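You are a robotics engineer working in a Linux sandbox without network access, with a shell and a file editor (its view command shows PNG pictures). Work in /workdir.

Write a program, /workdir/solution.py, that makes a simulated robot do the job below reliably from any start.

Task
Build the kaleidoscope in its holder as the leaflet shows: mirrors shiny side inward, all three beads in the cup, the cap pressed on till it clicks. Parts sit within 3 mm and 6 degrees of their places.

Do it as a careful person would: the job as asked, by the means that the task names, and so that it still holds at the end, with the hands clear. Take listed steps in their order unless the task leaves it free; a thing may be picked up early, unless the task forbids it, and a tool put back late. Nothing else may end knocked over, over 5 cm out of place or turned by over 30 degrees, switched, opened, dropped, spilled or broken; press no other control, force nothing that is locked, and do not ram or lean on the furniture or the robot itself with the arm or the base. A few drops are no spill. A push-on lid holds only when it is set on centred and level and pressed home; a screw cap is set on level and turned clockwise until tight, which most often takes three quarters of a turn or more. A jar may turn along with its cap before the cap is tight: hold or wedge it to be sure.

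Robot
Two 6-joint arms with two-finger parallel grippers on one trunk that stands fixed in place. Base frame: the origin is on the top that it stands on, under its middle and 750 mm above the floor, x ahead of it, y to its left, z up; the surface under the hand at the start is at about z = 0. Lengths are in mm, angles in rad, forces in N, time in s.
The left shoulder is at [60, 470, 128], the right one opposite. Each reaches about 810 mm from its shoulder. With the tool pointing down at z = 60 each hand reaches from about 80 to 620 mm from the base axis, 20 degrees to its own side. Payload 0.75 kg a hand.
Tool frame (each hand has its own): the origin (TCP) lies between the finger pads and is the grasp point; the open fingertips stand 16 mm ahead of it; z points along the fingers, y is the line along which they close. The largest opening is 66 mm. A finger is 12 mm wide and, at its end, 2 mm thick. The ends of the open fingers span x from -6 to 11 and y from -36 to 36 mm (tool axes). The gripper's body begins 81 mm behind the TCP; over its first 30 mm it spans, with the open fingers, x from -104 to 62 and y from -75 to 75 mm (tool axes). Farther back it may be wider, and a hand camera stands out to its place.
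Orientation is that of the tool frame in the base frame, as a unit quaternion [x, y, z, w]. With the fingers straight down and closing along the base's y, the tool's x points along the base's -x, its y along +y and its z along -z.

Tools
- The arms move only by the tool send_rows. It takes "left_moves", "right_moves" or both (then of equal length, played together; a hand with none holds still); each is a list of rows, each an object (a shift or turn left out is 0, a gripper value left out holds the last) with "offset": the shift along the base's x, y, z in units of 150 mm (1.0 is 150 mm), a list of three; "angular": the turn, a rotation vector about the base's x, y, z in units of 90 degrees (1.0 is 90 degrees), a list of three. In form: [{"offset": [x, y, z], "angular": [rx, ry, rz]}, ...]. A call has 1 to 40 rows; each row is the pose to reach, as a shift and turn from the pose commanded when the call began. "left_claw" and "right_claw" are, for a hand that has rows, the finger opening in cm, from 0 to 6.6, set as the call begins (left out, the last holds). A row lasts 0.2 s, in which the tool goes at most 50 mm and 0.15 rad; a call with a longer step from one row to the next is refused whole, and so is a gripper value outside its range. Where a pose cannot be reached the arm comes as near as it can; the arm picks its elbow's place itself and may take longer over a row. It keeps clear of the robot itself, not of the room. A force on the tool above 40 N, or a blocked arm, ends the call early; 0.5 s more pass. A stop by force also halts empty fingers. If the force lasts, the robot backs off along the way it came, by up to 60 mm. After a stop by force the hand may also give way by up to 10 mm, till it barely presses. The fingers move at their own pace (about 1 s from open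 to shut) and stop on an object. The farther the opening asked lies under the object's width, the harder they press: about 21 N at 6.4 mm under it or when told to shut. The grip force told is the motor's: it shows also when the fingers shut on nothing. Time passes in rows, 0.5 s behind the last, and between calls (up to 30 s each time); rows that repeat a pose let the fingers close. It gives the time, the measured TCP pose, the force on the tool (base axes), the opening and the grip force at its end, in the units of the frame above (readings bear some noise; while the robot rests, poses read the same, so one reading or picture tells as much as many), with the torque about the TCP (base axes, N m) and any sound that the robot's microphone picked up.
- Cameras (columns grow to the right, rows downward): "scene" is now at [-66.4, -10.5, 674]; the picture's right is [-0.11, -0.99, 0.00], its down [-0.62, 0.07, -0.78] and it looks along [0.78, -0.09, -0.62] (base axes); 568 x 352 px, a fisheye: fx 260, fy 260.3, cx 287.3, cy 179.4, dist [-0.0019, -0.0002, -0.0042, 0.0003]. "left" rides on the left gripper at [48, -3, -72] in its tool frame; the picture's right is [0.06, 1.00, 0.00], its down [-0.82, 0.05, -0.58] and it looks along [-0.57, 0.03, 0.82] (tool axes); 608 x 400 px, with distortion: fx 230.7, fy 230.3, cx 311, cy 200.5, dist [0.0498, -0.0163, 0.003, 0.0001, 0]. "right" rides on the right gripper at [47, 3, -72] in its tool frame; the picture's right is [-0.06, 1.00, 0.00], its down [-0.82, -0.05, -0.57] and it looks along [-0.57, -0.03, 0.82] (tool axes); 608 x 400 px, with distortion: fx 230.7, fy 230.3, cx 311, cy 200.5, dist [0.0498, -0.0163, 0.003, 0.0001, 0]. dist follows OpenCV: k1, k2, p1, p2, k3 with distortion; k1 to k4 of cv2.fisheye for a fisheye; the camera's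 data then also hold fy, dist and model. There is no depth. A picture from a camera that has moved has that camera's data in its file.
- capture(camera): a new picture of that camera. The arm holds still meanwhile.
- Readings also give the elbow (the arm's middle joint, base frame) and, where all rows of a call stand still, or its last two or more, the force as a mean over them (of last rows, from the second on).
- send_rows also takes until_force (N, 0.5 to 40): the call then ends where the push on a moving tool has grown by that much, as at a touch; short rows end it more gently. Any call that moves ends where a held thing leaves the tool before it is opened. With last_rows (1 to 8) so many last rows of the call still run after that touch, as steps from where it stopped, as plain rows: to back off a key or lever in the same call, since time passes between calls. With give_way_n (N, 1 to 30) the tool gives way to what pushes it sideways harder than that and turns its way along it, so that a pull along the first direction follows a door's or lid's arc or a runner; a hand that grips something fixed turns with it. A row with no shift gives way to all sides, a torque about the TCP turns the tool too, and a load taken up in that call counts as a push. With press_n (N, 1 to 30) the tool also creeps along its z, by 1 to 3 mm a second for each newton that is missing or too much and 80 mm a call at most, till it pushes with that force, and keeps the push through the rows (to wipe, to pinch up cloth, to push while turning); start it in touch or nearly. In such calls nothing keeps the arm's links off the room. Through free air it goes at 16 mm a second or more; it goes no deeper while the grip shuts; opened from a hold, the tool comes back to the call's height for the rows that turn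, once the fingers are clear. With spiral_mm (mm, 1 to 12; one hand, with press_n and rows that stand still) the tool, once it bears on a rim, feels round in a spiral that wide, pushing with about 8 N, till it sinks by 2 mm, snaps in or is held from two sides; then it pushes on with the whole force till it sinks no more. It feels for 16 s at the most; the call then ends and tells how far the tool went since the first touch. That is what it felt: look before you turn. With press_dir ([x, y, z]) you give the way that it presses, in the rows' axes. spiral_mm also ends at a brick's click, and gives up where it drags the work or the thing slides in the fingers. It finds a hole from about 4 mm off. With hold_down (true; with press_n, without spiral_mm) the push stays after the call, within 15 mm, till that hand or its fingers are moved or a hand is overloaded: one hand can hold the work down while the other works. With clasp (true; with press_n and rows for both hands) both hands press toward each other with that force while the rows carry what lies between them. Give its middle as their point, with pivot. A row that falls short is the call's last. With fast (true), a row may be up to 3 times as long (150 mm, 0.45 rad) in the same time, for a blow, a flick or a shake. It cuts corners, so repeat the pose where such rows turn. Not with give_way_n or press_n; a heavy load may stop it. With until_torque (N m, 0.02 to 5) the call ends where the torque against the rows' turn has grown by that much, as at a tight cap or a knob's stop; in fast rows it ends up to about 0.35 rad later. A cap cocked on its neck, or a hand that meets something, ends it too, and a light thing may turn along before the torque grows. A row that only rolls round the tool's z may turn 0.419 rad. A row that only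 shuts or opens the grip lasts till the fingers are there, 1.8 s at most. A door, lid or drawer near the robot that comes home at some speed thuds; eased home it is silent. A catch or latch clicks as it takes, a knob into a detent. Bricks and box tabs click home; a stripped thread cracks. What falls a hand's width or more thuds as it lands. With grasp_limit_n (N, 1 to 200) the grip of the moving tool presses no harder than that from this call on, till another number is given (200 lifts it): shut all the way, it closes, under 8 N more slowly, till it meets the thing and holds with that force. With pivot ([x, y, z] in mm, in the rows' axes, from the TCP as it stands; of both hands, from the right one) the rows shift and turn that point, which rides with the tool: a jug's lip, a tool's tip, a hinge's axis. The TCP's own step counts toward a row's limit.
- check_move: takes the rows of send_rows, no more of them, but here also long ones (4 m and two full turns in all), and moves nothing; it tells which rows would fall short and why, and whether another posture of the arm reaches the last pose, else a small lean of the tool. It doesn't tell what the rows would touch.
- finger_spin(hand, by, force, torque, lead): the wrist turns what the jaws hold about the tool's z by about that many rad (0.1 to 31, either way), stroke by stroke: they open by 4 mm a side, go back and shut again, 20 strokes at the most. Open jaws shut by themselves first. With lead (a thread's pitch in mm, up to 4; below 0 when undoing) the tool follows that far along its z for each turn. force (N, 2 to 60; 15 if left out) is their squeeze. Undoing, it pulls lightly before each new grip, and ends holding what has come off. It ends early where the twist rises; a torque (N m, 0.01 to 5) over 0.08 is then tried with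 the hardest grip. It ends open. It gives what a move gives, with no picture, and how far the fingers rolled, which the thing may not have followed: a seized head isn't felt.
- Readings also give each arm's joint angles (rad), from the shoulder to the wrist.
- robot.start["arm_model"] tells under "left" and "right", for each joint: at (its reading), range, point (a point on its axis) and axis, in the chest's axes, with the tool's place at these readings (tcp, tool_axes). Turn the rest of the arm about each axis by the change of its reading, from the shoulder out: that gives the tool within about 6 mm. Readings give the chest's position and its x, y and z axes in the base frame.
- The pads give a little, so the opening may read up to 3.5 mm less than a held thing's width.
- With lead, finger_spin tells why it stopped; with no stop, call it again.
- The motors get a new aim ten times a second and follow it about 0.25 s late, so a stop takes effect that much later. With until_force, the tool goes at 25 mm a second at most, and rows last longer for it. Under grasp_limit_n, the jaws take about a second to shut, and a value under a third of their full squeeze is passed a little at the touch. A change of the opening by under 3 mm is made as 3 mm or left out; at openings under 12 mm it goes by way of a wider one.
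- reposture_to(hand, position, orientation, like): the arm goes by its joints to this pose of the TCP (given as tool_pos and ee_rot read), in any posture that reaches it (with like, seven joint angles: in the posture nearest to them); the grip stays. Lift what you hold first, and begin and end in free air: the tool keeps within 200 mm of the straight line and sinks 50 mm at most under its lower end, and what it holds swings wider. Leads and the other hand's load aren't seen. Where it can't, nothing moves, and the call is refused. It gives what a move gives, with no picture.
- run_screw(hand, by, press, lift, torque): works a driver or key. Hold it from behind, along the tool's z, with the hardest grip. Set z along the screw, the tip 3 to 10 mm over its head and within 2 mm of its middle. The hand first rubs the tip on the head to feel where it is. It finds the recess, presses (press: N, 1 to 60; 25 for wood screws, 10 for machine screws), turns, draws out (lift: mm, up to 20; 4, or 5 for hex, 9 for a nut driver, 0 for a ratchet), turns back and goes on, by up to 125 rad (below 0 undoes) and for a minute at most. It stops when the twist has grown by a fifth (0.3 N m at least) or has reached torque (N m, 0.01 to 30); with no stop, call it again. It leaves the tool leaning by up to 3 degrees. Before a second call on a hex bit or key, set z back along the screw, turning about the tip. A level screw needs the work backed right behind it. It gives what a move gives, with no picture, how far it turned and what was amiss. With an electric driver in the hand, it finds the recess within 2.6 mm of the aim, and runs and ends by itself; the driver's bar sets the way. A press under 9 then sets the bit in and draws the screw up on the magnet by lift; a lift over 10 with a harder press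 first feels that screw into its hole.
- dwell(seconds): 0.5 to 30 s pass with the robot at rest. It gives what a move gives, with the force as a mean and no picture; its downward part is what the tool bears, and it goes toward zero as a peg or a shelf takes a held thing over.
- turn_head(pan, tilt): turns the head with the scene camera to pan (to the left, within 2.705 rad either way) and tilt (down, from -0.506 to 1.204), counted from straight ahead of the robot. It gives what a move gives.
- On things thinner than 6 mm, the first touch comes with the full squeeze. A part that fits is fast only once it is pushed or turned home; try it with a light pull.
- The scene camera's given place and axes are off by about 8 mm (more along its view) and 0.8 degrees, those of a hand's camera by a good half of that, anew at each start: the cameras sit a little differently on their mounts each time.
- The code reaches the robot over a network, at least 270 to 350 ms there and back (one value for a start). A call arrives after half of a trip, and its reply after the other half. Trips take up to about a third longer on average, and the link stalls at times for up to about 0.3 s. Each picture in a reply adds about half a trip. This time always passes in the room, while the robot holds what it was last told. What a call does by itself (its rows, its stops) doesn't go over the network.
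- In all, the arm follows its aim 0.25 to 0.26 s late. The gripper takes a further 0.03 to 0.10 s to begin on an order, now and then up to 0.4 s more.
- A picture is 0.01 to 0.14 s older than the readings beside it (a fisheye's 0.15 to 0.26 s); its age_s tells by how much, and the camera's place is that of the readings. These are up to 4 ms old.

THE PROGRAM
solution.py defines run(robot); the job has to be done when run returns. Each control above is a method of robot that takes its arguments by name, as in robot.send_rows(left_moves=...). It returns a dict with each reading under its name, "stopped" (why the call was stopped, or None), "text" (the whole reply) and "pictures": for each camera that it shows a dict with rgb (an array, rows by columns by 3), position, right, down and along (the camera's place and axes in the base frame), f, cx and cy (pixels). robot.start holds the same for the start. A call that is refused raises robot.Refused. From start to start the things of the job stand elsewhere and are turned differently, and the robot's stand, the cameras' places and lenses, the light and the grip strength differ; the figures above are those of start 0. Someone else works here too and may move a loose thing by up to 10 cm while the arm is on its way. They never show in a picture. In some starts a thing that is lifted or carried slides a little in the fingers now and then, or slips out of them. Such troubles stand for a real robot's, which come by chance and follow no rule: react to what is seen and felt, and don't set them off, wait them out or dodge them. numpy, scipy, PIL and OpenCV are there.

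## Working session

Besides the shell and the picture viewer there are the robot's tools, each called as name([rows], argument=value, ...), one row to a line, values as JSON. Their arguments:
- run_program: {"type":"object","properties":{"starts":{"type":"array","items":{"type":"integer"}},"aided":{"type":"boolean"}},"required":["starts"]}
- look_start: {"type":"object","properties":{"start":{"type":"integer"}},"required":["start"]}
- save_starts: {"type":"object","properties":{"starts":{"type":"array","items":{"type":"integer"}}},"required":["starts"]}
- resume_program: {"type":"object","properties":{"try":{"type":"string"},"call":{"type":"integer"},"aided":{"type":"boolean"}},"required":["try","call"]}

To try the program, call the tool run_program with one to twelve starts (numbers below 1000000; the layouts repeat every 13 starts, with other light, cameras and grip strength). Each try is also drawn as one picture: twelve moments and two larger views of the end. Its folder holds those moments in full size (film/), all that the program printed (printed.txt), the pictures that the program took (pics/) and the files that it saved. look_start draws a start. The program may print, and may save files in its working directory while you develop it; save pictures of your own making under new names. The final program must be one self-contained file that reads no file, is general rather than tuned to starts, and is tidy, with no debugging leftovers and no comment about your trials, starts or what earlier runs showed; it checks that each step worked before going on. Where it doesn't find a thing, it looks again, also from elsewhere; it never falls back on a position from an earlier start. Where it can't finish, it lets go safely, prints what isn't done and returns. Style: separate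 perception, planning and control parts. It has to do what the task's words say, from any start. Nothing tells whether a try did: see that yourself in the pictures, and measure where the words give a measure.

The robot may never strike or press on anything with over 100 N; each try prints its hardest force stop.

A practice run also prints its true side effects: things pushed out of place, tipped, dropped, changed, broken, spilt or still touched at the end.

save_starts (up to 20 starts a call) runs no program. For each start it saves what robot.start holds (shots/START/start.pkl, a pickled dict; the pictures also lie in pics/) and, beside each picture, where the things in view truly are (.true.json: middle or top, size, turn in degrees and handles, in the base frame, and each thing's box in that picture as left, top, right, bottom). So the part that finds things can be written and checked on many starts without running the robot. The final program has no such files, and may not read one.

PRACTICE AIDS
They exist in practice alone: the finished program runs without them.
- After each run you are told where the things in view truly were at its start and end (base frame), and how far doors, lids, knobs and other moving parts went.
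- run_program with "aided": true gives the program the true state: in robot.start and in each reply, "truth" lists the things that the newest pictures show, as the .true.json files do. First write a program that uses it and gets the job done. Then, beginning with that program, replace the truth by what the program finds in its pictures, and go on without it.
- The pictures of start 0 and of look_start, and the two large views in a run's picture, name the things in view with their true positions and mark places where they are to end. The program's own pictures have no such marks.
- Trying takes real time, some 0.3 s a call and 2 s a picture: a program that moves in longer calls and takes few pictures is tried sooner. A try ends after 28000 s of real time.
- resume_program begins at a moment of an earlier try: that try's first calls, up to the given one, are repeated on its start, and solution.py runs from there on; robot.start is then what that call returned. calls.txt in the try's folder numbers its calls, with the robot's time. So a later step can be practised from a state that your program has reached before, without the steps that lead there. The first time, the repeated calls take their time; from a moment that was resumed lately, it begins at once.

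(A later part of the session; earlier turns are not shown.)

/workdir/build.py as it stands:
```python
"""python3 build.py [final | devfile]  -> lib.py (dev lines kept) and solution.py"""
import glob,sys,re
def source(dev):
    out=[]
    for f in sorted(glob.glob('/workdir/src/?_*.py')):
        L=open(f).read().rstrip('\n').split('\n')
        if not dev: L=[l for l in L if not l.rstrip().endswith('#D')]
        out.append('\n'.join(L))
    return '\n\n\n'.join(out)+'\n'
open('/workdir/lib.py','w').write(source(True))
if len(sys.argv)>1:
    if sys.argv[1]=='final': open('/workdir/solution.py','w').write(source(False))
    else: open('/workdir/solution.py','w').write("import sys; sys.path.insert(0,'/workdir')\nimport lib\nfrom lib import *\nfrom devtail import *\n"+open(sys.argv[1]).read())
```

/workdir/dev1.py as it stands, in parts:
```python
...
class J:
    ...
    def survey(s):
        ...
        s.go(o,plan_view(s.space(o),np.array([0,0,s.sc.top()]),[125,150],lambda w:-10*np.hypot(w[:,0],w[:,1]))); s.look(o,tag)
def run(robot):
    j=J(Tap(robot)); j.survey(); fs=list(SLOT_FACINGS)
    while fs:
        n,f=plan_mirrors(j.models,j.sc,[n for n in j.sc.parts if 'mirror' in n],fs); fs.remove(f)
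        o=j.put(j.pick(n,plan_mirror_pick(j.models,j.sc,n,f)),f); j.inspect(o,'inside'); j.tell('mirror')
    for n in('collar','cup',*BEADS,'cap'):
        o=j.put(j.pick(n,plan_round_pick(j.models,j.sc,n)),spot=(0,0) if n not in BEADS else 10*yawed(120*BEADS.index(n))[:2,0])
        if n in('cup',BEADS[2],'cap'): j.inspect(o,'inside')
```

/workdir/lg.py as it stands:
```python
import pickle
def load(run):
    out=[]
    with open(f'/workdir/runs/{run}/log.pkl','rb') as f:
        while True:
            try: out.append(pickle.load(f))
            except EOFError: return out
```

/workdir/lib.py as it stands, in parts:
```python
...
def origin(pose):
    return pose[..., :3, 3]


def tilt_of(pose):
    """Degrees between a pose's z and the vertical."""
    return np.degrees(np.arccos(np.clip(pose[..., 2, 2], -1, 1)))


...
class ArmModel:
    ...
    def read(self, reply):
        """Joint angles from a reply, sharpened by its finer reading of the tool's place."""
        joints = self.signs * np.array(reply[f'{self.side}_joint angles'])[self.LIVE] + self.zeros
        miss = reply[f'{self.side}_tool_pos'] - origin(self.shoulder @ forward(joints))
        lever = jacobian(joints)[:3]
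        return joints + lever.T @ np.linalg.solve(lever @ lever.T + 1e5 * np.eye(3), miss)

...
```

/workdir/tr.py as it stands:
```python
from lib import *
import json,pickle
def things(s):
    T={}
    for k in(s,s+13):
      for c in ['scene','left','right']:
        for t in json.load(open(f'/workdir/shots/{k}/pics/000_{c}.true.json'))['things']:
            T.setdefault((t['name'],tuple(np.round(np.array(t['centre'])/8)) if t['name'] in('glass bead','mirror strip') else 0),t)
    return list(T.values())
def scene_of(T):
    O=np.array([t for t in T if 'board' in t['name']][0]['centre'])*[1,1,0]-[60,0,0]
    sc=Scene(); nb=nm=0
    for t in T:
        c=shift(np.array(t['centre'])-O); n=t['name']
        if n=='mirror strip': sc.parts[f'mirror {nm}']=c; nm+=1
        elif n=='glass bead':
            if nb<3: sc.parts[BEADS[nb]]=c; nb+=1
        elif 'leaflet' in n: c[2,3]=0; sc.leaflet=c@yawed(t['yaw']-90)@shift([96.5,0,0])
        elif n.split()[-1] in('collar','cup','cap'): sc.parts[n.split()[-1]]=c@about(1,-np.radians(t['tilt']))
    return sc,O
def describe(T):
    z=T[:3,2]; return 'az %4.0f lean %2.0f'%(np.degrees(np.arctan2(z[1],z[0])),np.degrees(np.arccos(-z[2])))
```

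View /workdir/v/a.png

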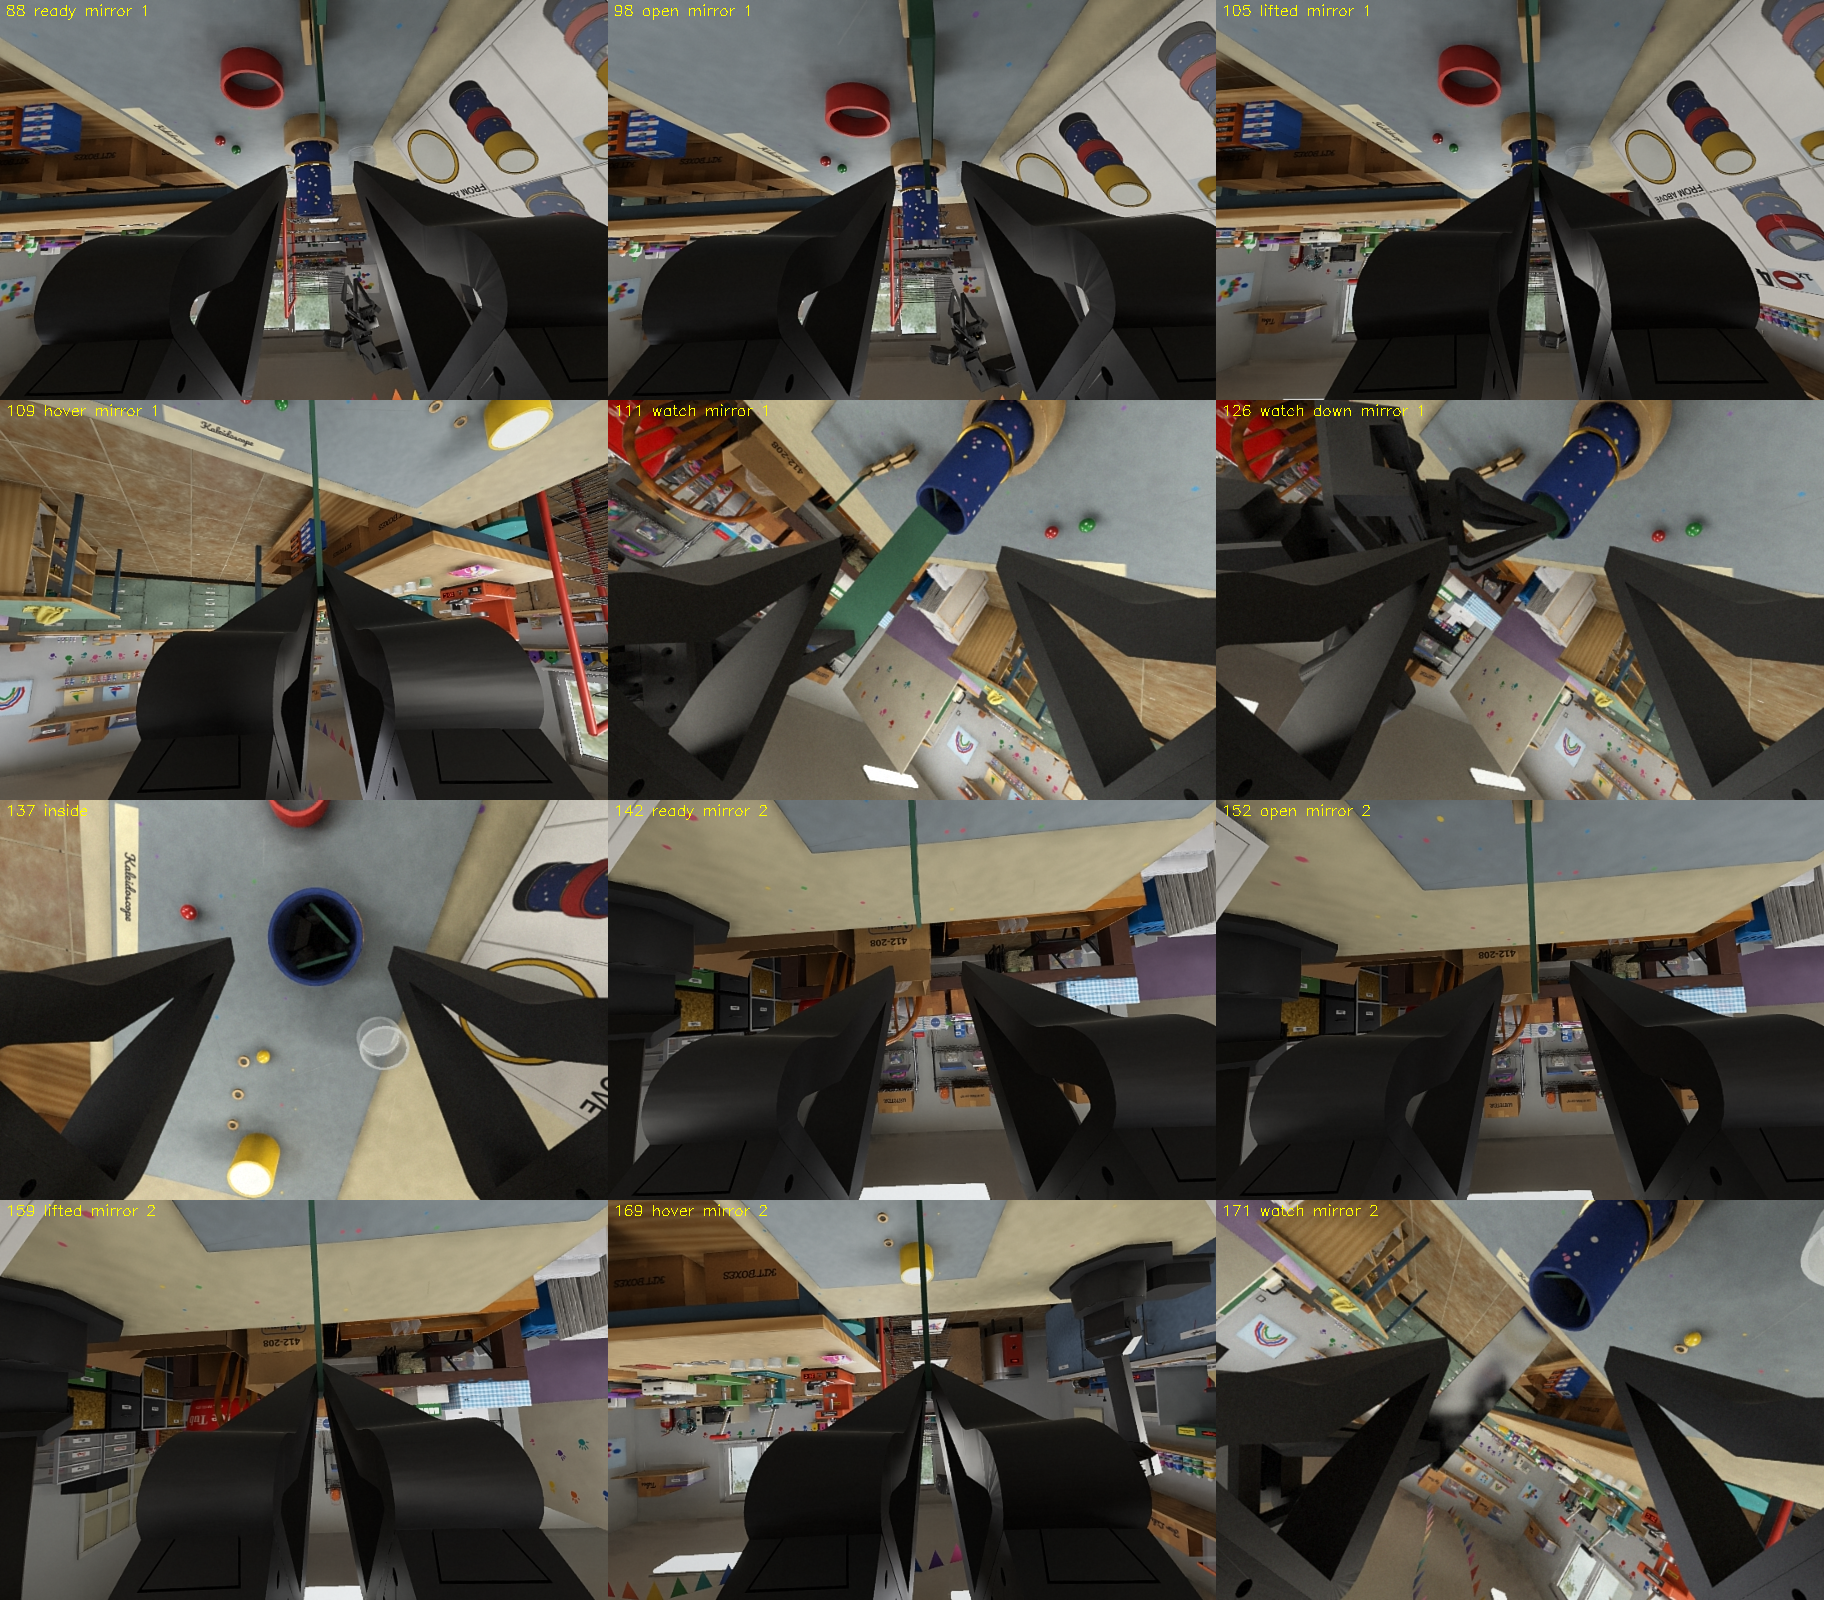

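View /workdir/v/b.png

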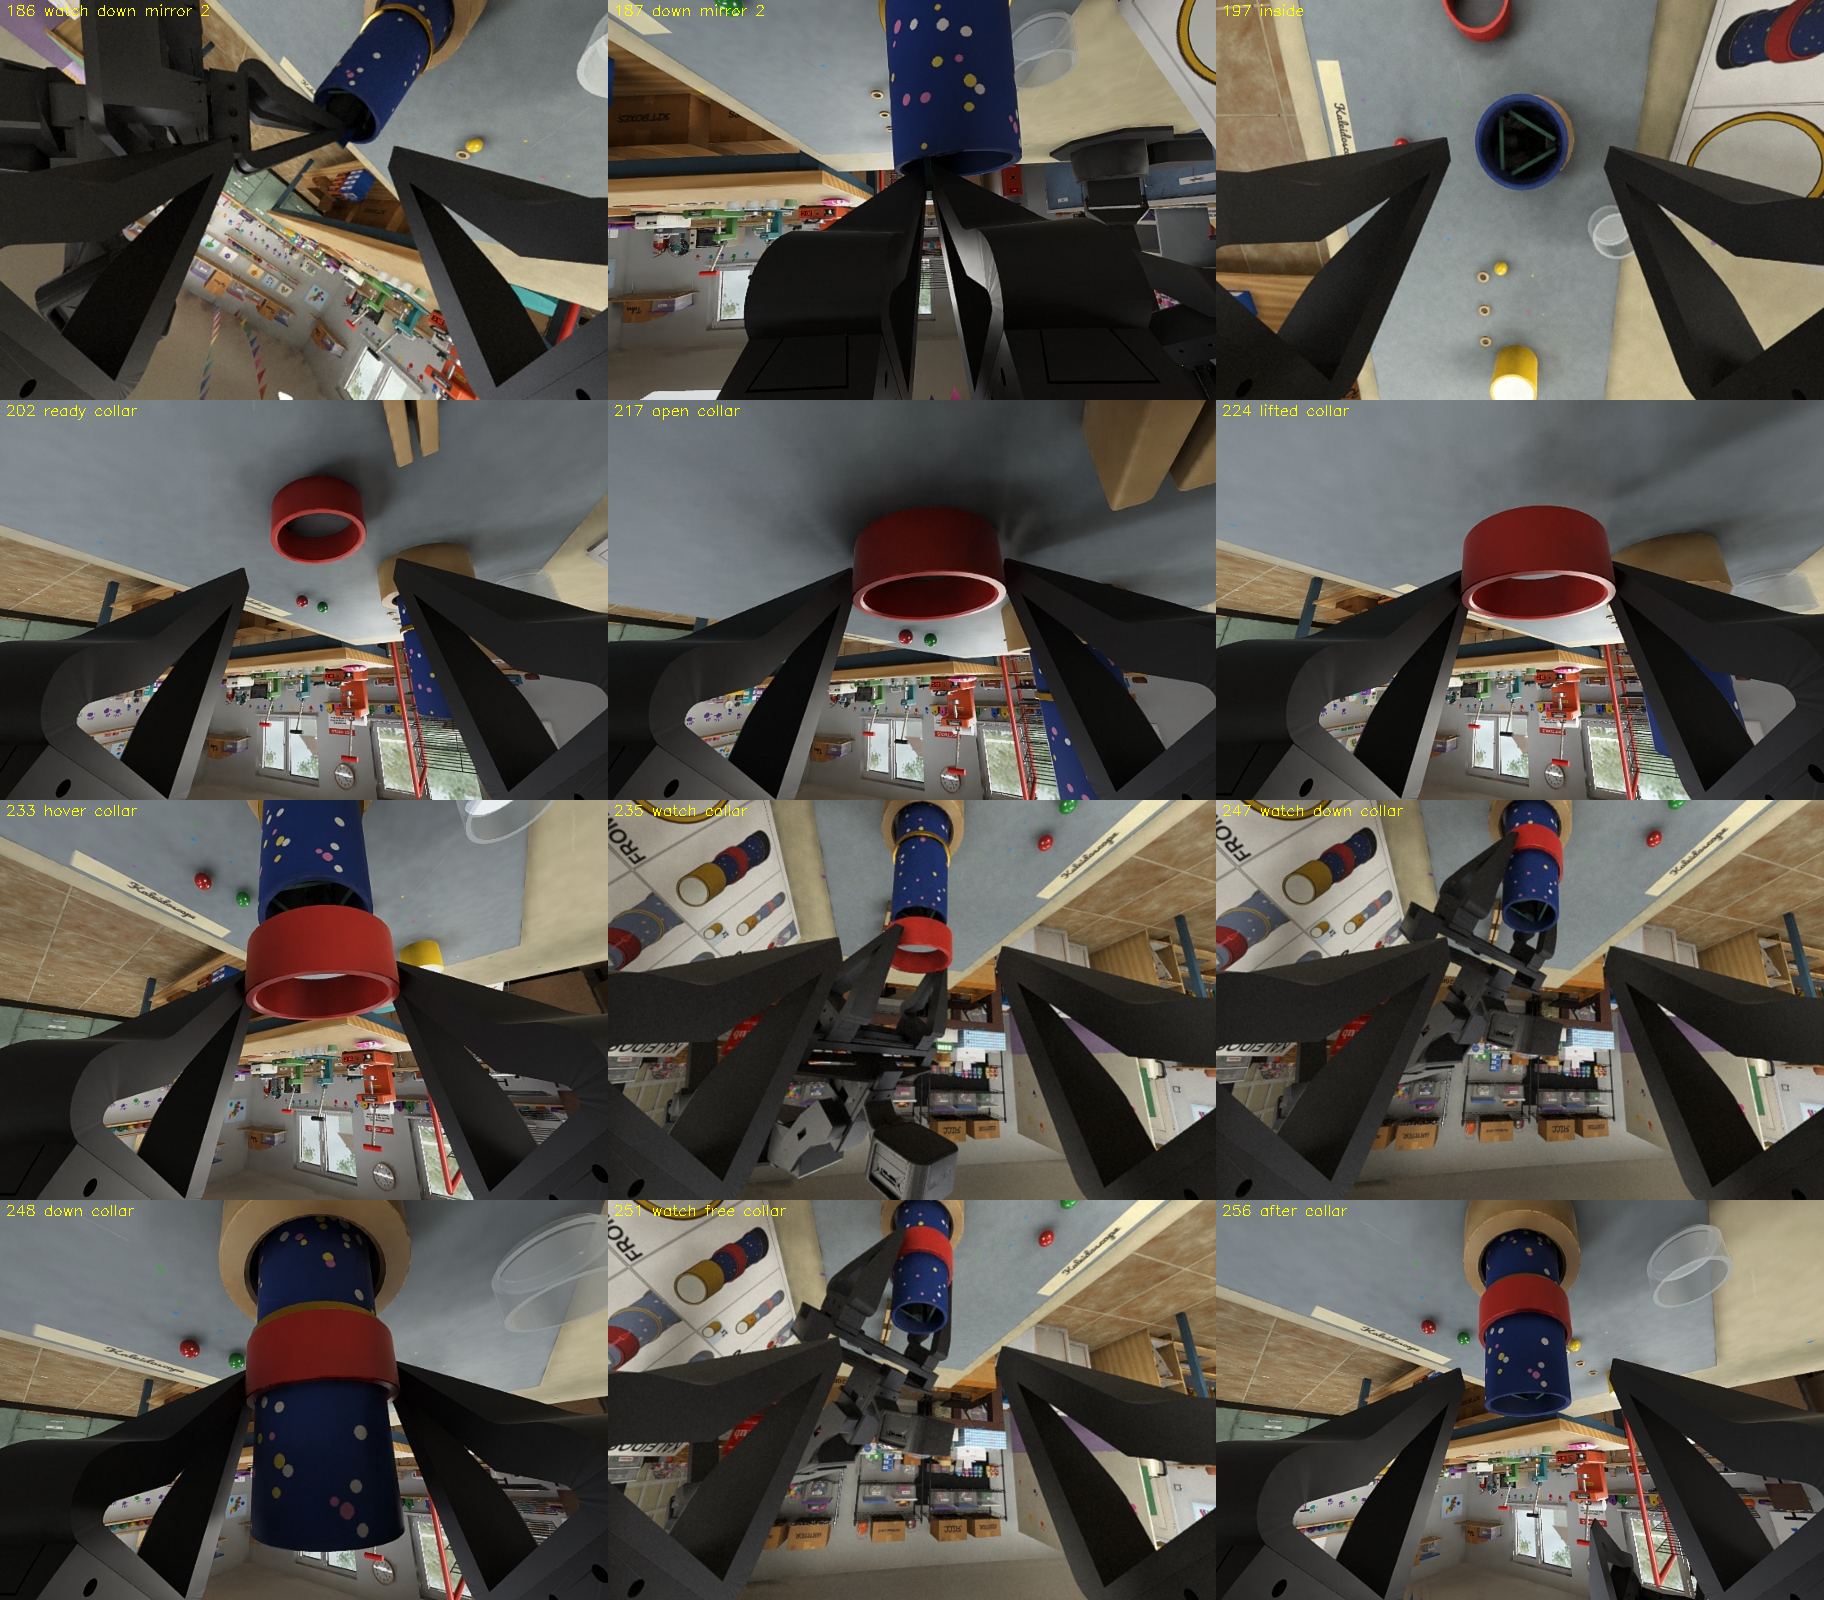

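View /workdir/v/c.png

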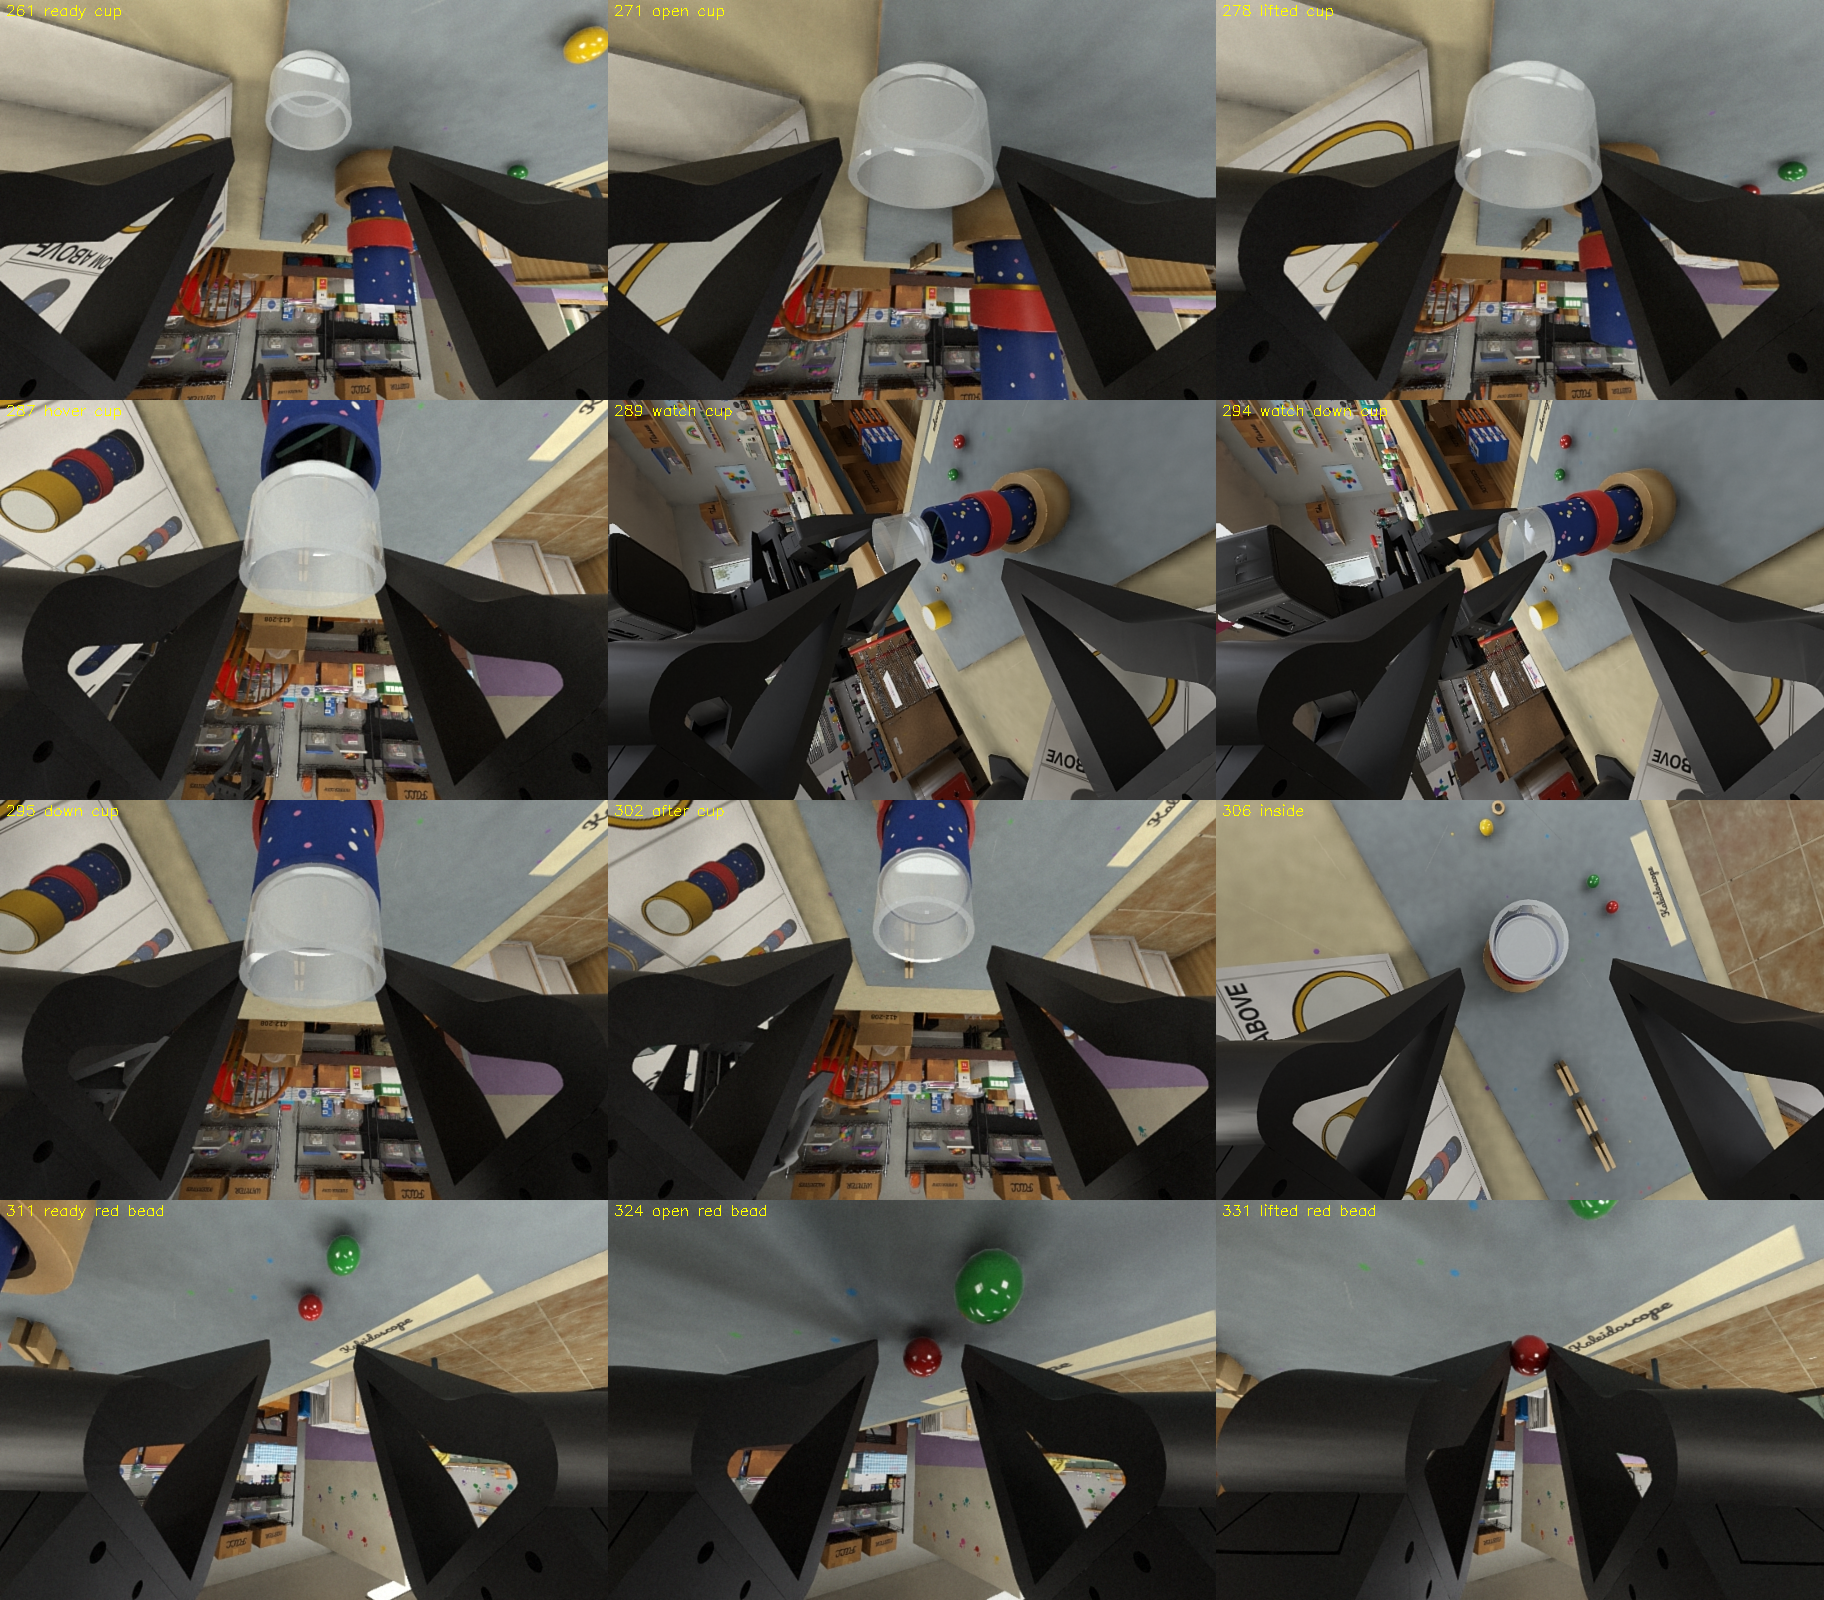

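View /workdir/v/d.png

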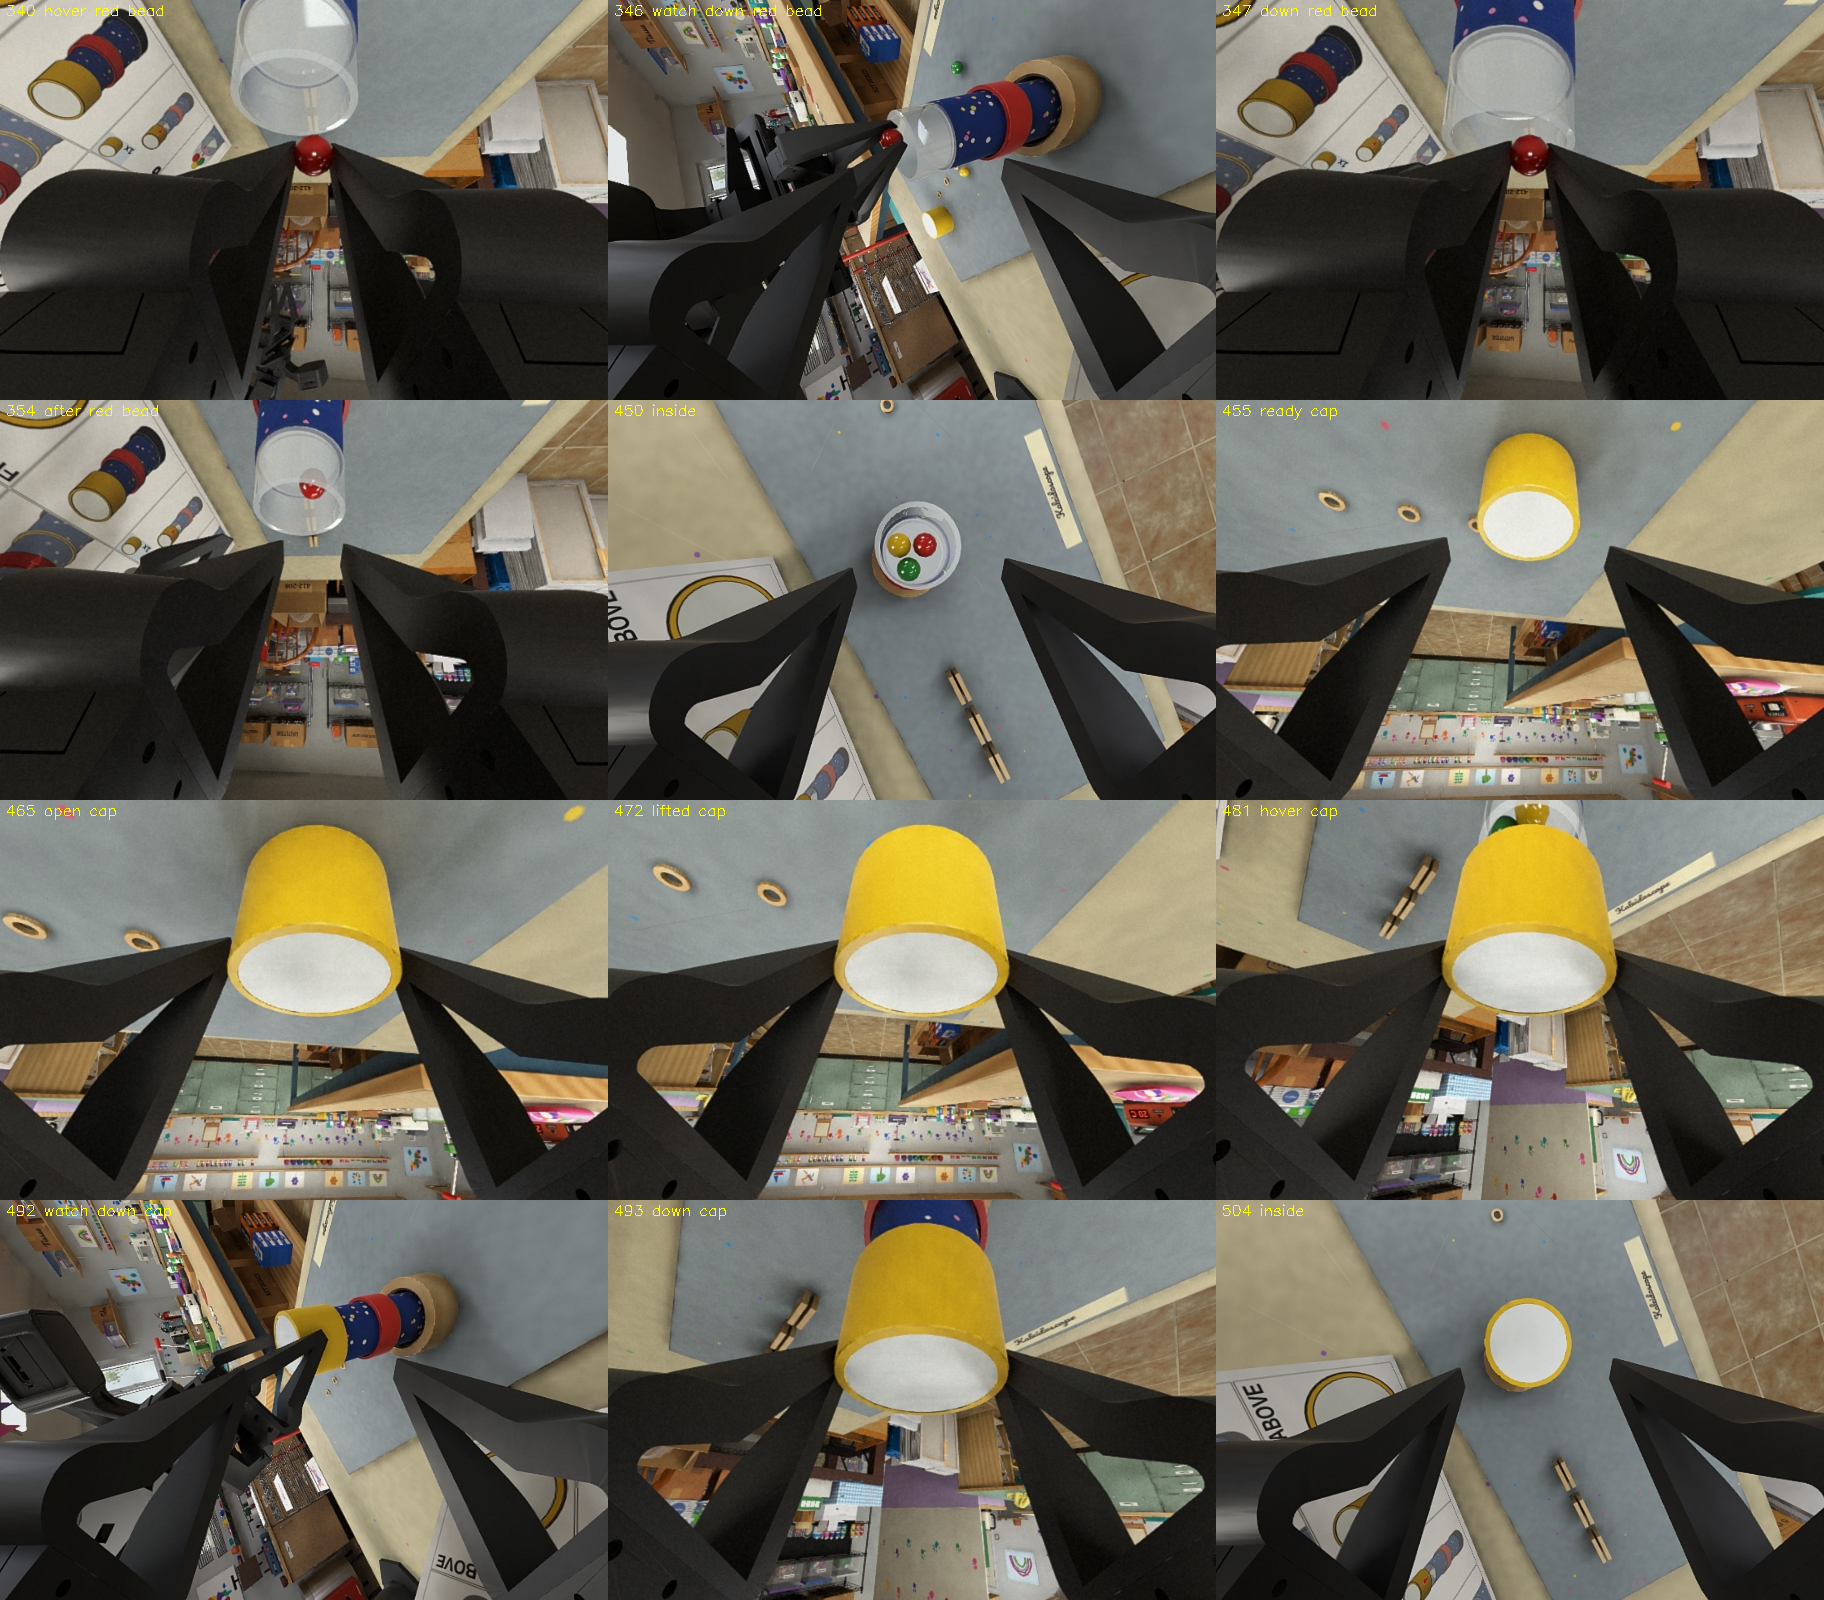

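```bash
cd /workdir; python3 build.py; python3 - <<'E'
from tr import *
np.set_printoptions(precision=0,suppress=True,linewidth=200)
for s in range(13):
    sc,O=scene_of(things(s))
    print(s,O[:2],' '.join(f"{n.split()[0][:3]}{origin(p)}" + (f"t{tilt_of(p):.0f}" if tilt_of(p)>1 else '') for n,p in sc.parts.items() if 'mirror' not in n), 'leaf',origin(sc.leaflet)[:2], round(np.degrees(np.arctan2(sc.leaflet[1,0],sc.leaflet[0,0]))))
from lg import load
L=load('012_start0')
t=0;rows=0
for l in L:
    if l[0]=='send_rows': rows+=len(l[2].get('left_moves') or l[2].get('right_moves'))
print(rows*0.2)
E
cat runs/012_start0/printed.txt | head -150
```

```text
0 [470.  25.] col[  50. -121.   20.] cup[-90.  93.  27.] red[140.   7.  17.] yel[ 36. 153.  17.] gre[130.  46.  17.] cap[ 17. 303.  30.] leaf [-163. -132.] -6
1 [470.  25.] col[ 96. -62.  20.] cup[-81. -69.  27.] red[34. 69. 17.] yel[151.  28.  17.] gre[147. 100.  17.] cap[-56. 274.  30.] leaf [-162.   40.] -3
2 [420. -25.] col[ 102. -251.   20.] cup[ -91. -161.   27.] red[ 64. 131.  17.] yel[ 99. 130.  17.] gre[105. -16.  17.] cap[-101.  336.   30.] leaf [-157.  -14.] 3
3 [470. -75.] col[ 138. -124.   20.] cup[ 27. 140.  27.] red[175.  -5.  17.] yel[ 44. -96.  17.] gre[164. 222.  17.] cap[-94.  -2.  30.] leaf [-198.  108.] 4
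4 [470.  25.] col[164.  48.  20.] cup[-130.  150.   22.]t15 red[91. 27. 17.] yel[131. 158.  17.] gre[ 81. 320.  17.] cap[-12. 232.  30.] leaf [-186.  -55.] -2
5 [470.  25.] col[154.   7.  20.] cup[-22. 293.  27.] red[ 105. -146.   17.] yel[ 91. 304.  17.] gre[ 98. 107.  17.] cap[-107.   36.   30.] leaf [-196.  -64.] -6
6 [470.  25.] col[  36. -241.   20.] cup[-82. 108.  27.] red[ 70. -37.  17.] yel[74. 56. 17.] gre[ 85. -69.  17.] cap[-107.  -19.   30.] leaf [-204.   19.] 0
7 [470. -75.] col[  48. -258.   20.] cup[-43. 129.  27.] red[178. -62.  17.] yel[ 33. 184.  17.] cap[  2. 308.  30.] gre[138. 315.  17.] leaf [-203.  -24.] -2
8 [470.  25.] col[124.  -6.  20.] cup[-71. -52.  27.] red[113. 296.  17.] yel[112. 228.  17.] gre[ 73. 113.  17.] cap[ -5. 194.  30.] leaf [-161.   -5.] -3
9 [470.  25.] col[ 168. -192.   20.] cup[-13. 357.  27.] red[124.  50.  17.] yel[ 48. 273.  17.] gre[110. 334.  17.] cap[-109.   61.   30.] leaf [-192.  -95.] -3
10 [470.  25.] col[140. -26.  20.] cup[-130.  241.   22.]t14 red[ 65. -97.  17.] yel[145.  44.  17.] gre[ 46. 216.  17.] cap[-78.  78.  30.] leaf [-190.  -55.] 1
11 [470. -25.] col[  59. -105.   20.] cup[-78. -13.  27.] red[131. 322.  17.] yel[ 31. 157.  17.] gre[114.   1.  17.] cap[-127.  238.   26.]t13 leaf [-199.    0.] -4
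12 [470.  25.] col[115.  71.  20.] cup[-76.  55.  27.] red[171. 143.  17.] yel[ 82. 141.  17.] gre[127. 343.  17.] cap[ -8. 294.  30.] leaf [-192.   61.] -4
398.20000000000005
  go 2 [ 0.1 -0.6  0.8  0.1 -0.3 -0.2]
  go 2 [-0.7 -0.9  2.  -0.1 -0.1  0. ]
  go 2 [ 0.9 -0.6 -1.4  0.2 -0.1  0. ]
  go 2 [ 0.3  1.6 -0.7  0.4  0.2  0.2]
  go 2 [-0.8  1.  -0.5  0.1  0.4  0. ]
  go 2 [ 0.9 -0.1 -1.7 -0.1  0.2  0.2]
  go 2 [ 0.5  0.2  0.8 -0.  -0.2  0.1]
  go 2 [-0.8  0.4  2.6  0.1 -0.3  0.3]
  go 2 [-2.1  1.1 -2.   0.   0.5  0.3]
  go 2 [-1.3  1.7  0.5  0.3  0.2  0.3]
  go 2 [-0.7 -2.6 -1.3 -0.5  0.3 -0.2]
  go 2 [ 1.5  0.1 -0.8  0.4  0.1 -0.3]
PICK mirror 0 right 6.7 call 30
  go 2 [-0.1  0.8  2.8  0.5 -0.3  0.1]
    settle 1 [-0.3 -0.8 -1.4 -0.5  0.5 -0.3]
    settle 1 [-0.8 -0.5  0.3  0.2  0.1  0.3]
    settle 1 [0.4 0.  0.5 0.3 0.1 0.2]
  width 29.1
   truth mirror strip [ -11. -170.  103.] 90.0 1
   truth mirror strip [ -11. -230.   67.] 90.0 1
   truth mirror strip [ -11. -290.   67.] 90.0 1
  believed [ -10.81 -170.4   102.79]
  go 3 [ 0.5 -1.2 -2.6 -0.4  0.3  0.1]
    settle 2 [-0.3  0.1  0.8  0.  -0.2 -0. ]
   truth mirror strip [ -6. -10. 212.] 150.0 1
   truth mirror strip [ -11. -230.   67.] 90.0 1
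   truth mirror strip [ -11. -290.   67.] 90.0 1
  believed [ -5.4  -10.15 212.41]
  go 2 [-0.  -1.2 -2.1  0.  -0.1  0.2]
  down True [-0.73 -0.47 -5.89 -0.01  0.01  0.01] [0.8 3.3 4.8]
   truth mirror strip [ -6. -11. 108.] 149.0 1
   truth mirror strip [ -11. -230.   67.] 90.0 1
   truth mirror strip [ -11. -290.   67.] 90.0 1
   truth mirror strip [ -6. -10.  73.] 150.0 0
   truth mirror strip [ -11. -230.   67.] 90.0 1
   truth mirror strip [ -11. -290.   67.] 90.0 1
[]
  go 2 [ 0.7 -0.5 -0.5  0.3 -0.1 -0.1]
  go 2 [-1.4 -2.3  1.3  0.1  0.2 -0.2]
   truth mirror strip [ -6. -10.  73.] 150.0 0
   truth mirror strip [ -11. -230.   67.] 90.0 1
   truth mirror strip [ -11. -290.   67.] 90.0 1
PICK mirror 1 right 6.5 call 83
  go 2 [ 0.8 -0.4 -1.6 -0.3  0.3  0.1]
  go 2 [-1.4  0.9  1.7 -0.1  0.   0.3]
    settle 1 [ 0.1 -0.5  0.3 -0.2  0.2  0.1]
    settle 0 [ 0.1  0.1  0.   0.4  0.1 -0.1]
    settle 3 [ 1.   0.2 -0.   0.1  0.4  0.1]
  width 1.1
   truth mirror strip [ -6. -10.  73.] 150.0 0
   truth mirror strip [ -11. -231.  102.] 90.0 0
   truth mirror strip [ -11. -290.   67.] 90.0 1
  believed [ -10.47 -230.69  101.31]
  go 3 [-1.   1.4 -1.5 -0.1  0.2 -0. ]
    settle 1 [-0.5 -0.1 -0.4 -0.1  0.2  0.1]
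   truth mirror strip [ -6. -10.  73.] 150.0 0
   truth mirror strip [ -7.   9. 214.] 30.0 0
   truth mirror strip [ -11. -290.   67.] 90.0 1
  believed [ -5.52  10.16 213.44]
  go 2 [-1.8 -0.4  0.6  0.  -0.2 -0.2]
  down True [-1.05 -1.34 -2.3  -0.    0.   -0.  ] [0.4 1.1 4.6]
   truth mirror strip [ -6. -10.  73.] 149.0 0
   truth mirror strip [ -6.  10. 101.] 30.0 0
   truth mirror strip [ -11. -290.   67.] 90.0 1
   truth mirror strip [ -6. -10.  73.] 149.0 0
   truth mirror strip [-6. 10. 73.] 29.0 0
   truth mirror strip [ -11. -290.   67.] 90.0 1
[]
  go 2 [ 1.6 -1.1 -0.5 -0.1  0.1 -0.3]
  go 2 [-1.9 -1.6 -1.5 -0.   0.3 -0.2]
   truth mirror strip [ -6. -10.  73.] 149.0 0
   truth mirror strip [-6. 10. 73.] 29.0 0
   truth mirror strip [ -11. -290.   67.] 90.0 1
PICK mirror 2 right 6.0 call 137
  go 2 [ 0.2  0.2 -1.3 -0.2 -0.   0.2]
  go 2 [-1.7  0.3 -1.1  0.2  0.5  0.1]
    settle 1 [-0.1  1.2  1.4  0.7  0.2  0.3]
    settle 1 [ 0.4 -0.4  0.9 -0.   0.1 -0.1]
    settle 2 [ 0.3 -0.1 -0.4 -0.1  0.1 -0.1]
  width 1.1
   truth mirror strip [ -6. -10.  73.] 149.0 0
   truth mirror strip [-6. 10. 73.] 29.0 0
   truth mirror strip [ -12. -290.  103.] 90.0 0
  believed [ -10.71 -289.8   102.19]
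  go 4 [ 1.2 -0.8 -3.5 -0.3  0.6 -0.3]
    settle 6 [-0.9  0.7 -0.2  0.1 -0.3 -0.5]
   truth mirror strip [ -6. -10.  73.] 149.0 0
   truth mirror strip [-6. 10. 73.] 29.0 0
   truth mirror strip [ 13.  -4. 213.] -90.0 4
  believed [ 12.82  -4.67 213.08]
  go 2 [-1.3  0.1 -2.1  0.1  0.2 -0.2]
  down True [ 3.05 -1.37  3.94  0.01  0.02 -0.02] [3.9 1.7 3.8]
   truth mirror strip [-7. -9. 74.] 151.0 2
   truth mirror strip [-8. 12. 73.] 31.0 2
   truth mirror strip [ 9.  2. 95.] -89.0 2
   truth mirror strip [-8. -9. 74.] 151.0 2
   truth mirror strip [-9. 11. 74.] 31.0 2
   truth mirror strip [ 9.  2. 91.] -89.0 3
[]
  go 2 [ 1.2  0.5 -1.   0.2  0.1 -0.2]
  go 2 [ 2.1  1.4 -1.5  0.2  0.   0.1]
   truth mirror strip [ -5. -10.  73.] 150.0 0
   truth mirror strip [-6. 10. 73.] 31.0 0
   truth mirror strip [12.  0. 73.] -89.0 0
PICK collar right 6.4 call 197
  go 2 [ 0.4  0.1 -0.9  0.  -0.2  0.1]
  go 2 [-0.5  0.2  0.5  0.1  0.   0.4]
    settle 0 [-0.6  0.2  0.5  0.1  0.   0.4]
    settle 6 [-0.4 -0.1  0.6  0.7 -0.1  0.1]
    settle 0 [ 0.2  0.6  0.9 -0.3 -0.  -0.2]
  width 57.7
   truth grip collar [  49. -120.   56.] -170.0 0
  believed [  49.81 -120.37   55.27]
  go 3 [-2.  -0.6 -1.9 -0.2  0.2  0.1]
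    settle 6 [ 0.3 -0.4 -1.   0.9 -0.2  0.4]
   truth grip collar [  0.   1. 167.] 179.0 1
  believed [ -0.32   0.65 167.04]
  go 2 [-2.  -0.2  0.6  0.1 -0.1 -0.2]
  down True [-1.66 -2.65 -9.29 -0.01  0.01  0.01] [ 2.6  1.2 10.1]
   truth grip collar [ 2.  3. 85.] 180.0 3
   truth grip collar [ 0.  0. 86.] -180.0 0
[]
PICK cup left 6.4 call 256
  go 2 [ 0.6  0.8  0.5  0.  -0.   0.1]
  go 2 [-2.3 -1.  -0.9  0.2  0.  -0.5]
    settle 1 [0.5 1.  0.  0.2 0.2 0.3]
    settle 0 [ 0.3 -0.4  0.2 -0.2  0.1  0. ]
    settle 0 [-0.1  0.1  0.5  0.1 -0.2 -0.2]
  width 47.6
   truth bead cup [-91.  90.  62.] 118.0 0
  believed [-90.1   92.02  61.58]
  go 3 [ 0.4 -0.6 -1.5  0.   0.1  0. ]
    settle 6 [ 0.4 -0.7  0.5 -0.1 -0.6  0.2]
   truth bead cup [ -1.  -1. 172.] 108.0 0
  believed [ -0.32   0.67 171.96]
  go 2 [-0.7 -0.6  2.3  0.4  0.1 -0.3]
  down True [-0.87 -0.34 -2.   -0.    0.   -0.01] [ 16.9 -11.5   3.3]
   truth bead cup [  0.  -1. 152.] 109.0 0
   truth bead cup [  1.   0. 152.] 108.0 0
[]
  go 2 [ 1.4  0.2 -1.2 -0.   0.1  0.2]
  go 2 [ 1.5 -1.5 -0.7 -0.  -0.2 -0.2]
PICK red bead left 5.4 call 306
  go 2 [ 1.2  0.1 -0.3  0.2  0.1 -0.1]
  go 2 [-1.6 -0.4 -2.   0.1  0.3 -0.1]
    settle 2 [ 0.5  1.1  0.3  0.1 -0.2  0.3]
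    settle 1 [-0.8  0.5 -0.5 -0.2  0.4  0.1]
    settle 1 [-0.  -0.1  0.  -0.4  0.4  0.5]
  width 14.3
   truth bead cup [  0.   1. 152.] 111.0 0
```

```bash
cd /workdir; python3 - <<'E'
s=open('dev1.py').read()
s=s[:s.index('def run(robot):')]+'''def run(robot):
    j=J(Tap(robot)); j.survey()
'''
open('dev2.py','w').write(s)
E
python3 build.py dev2.py
```

```text
(no output)
```

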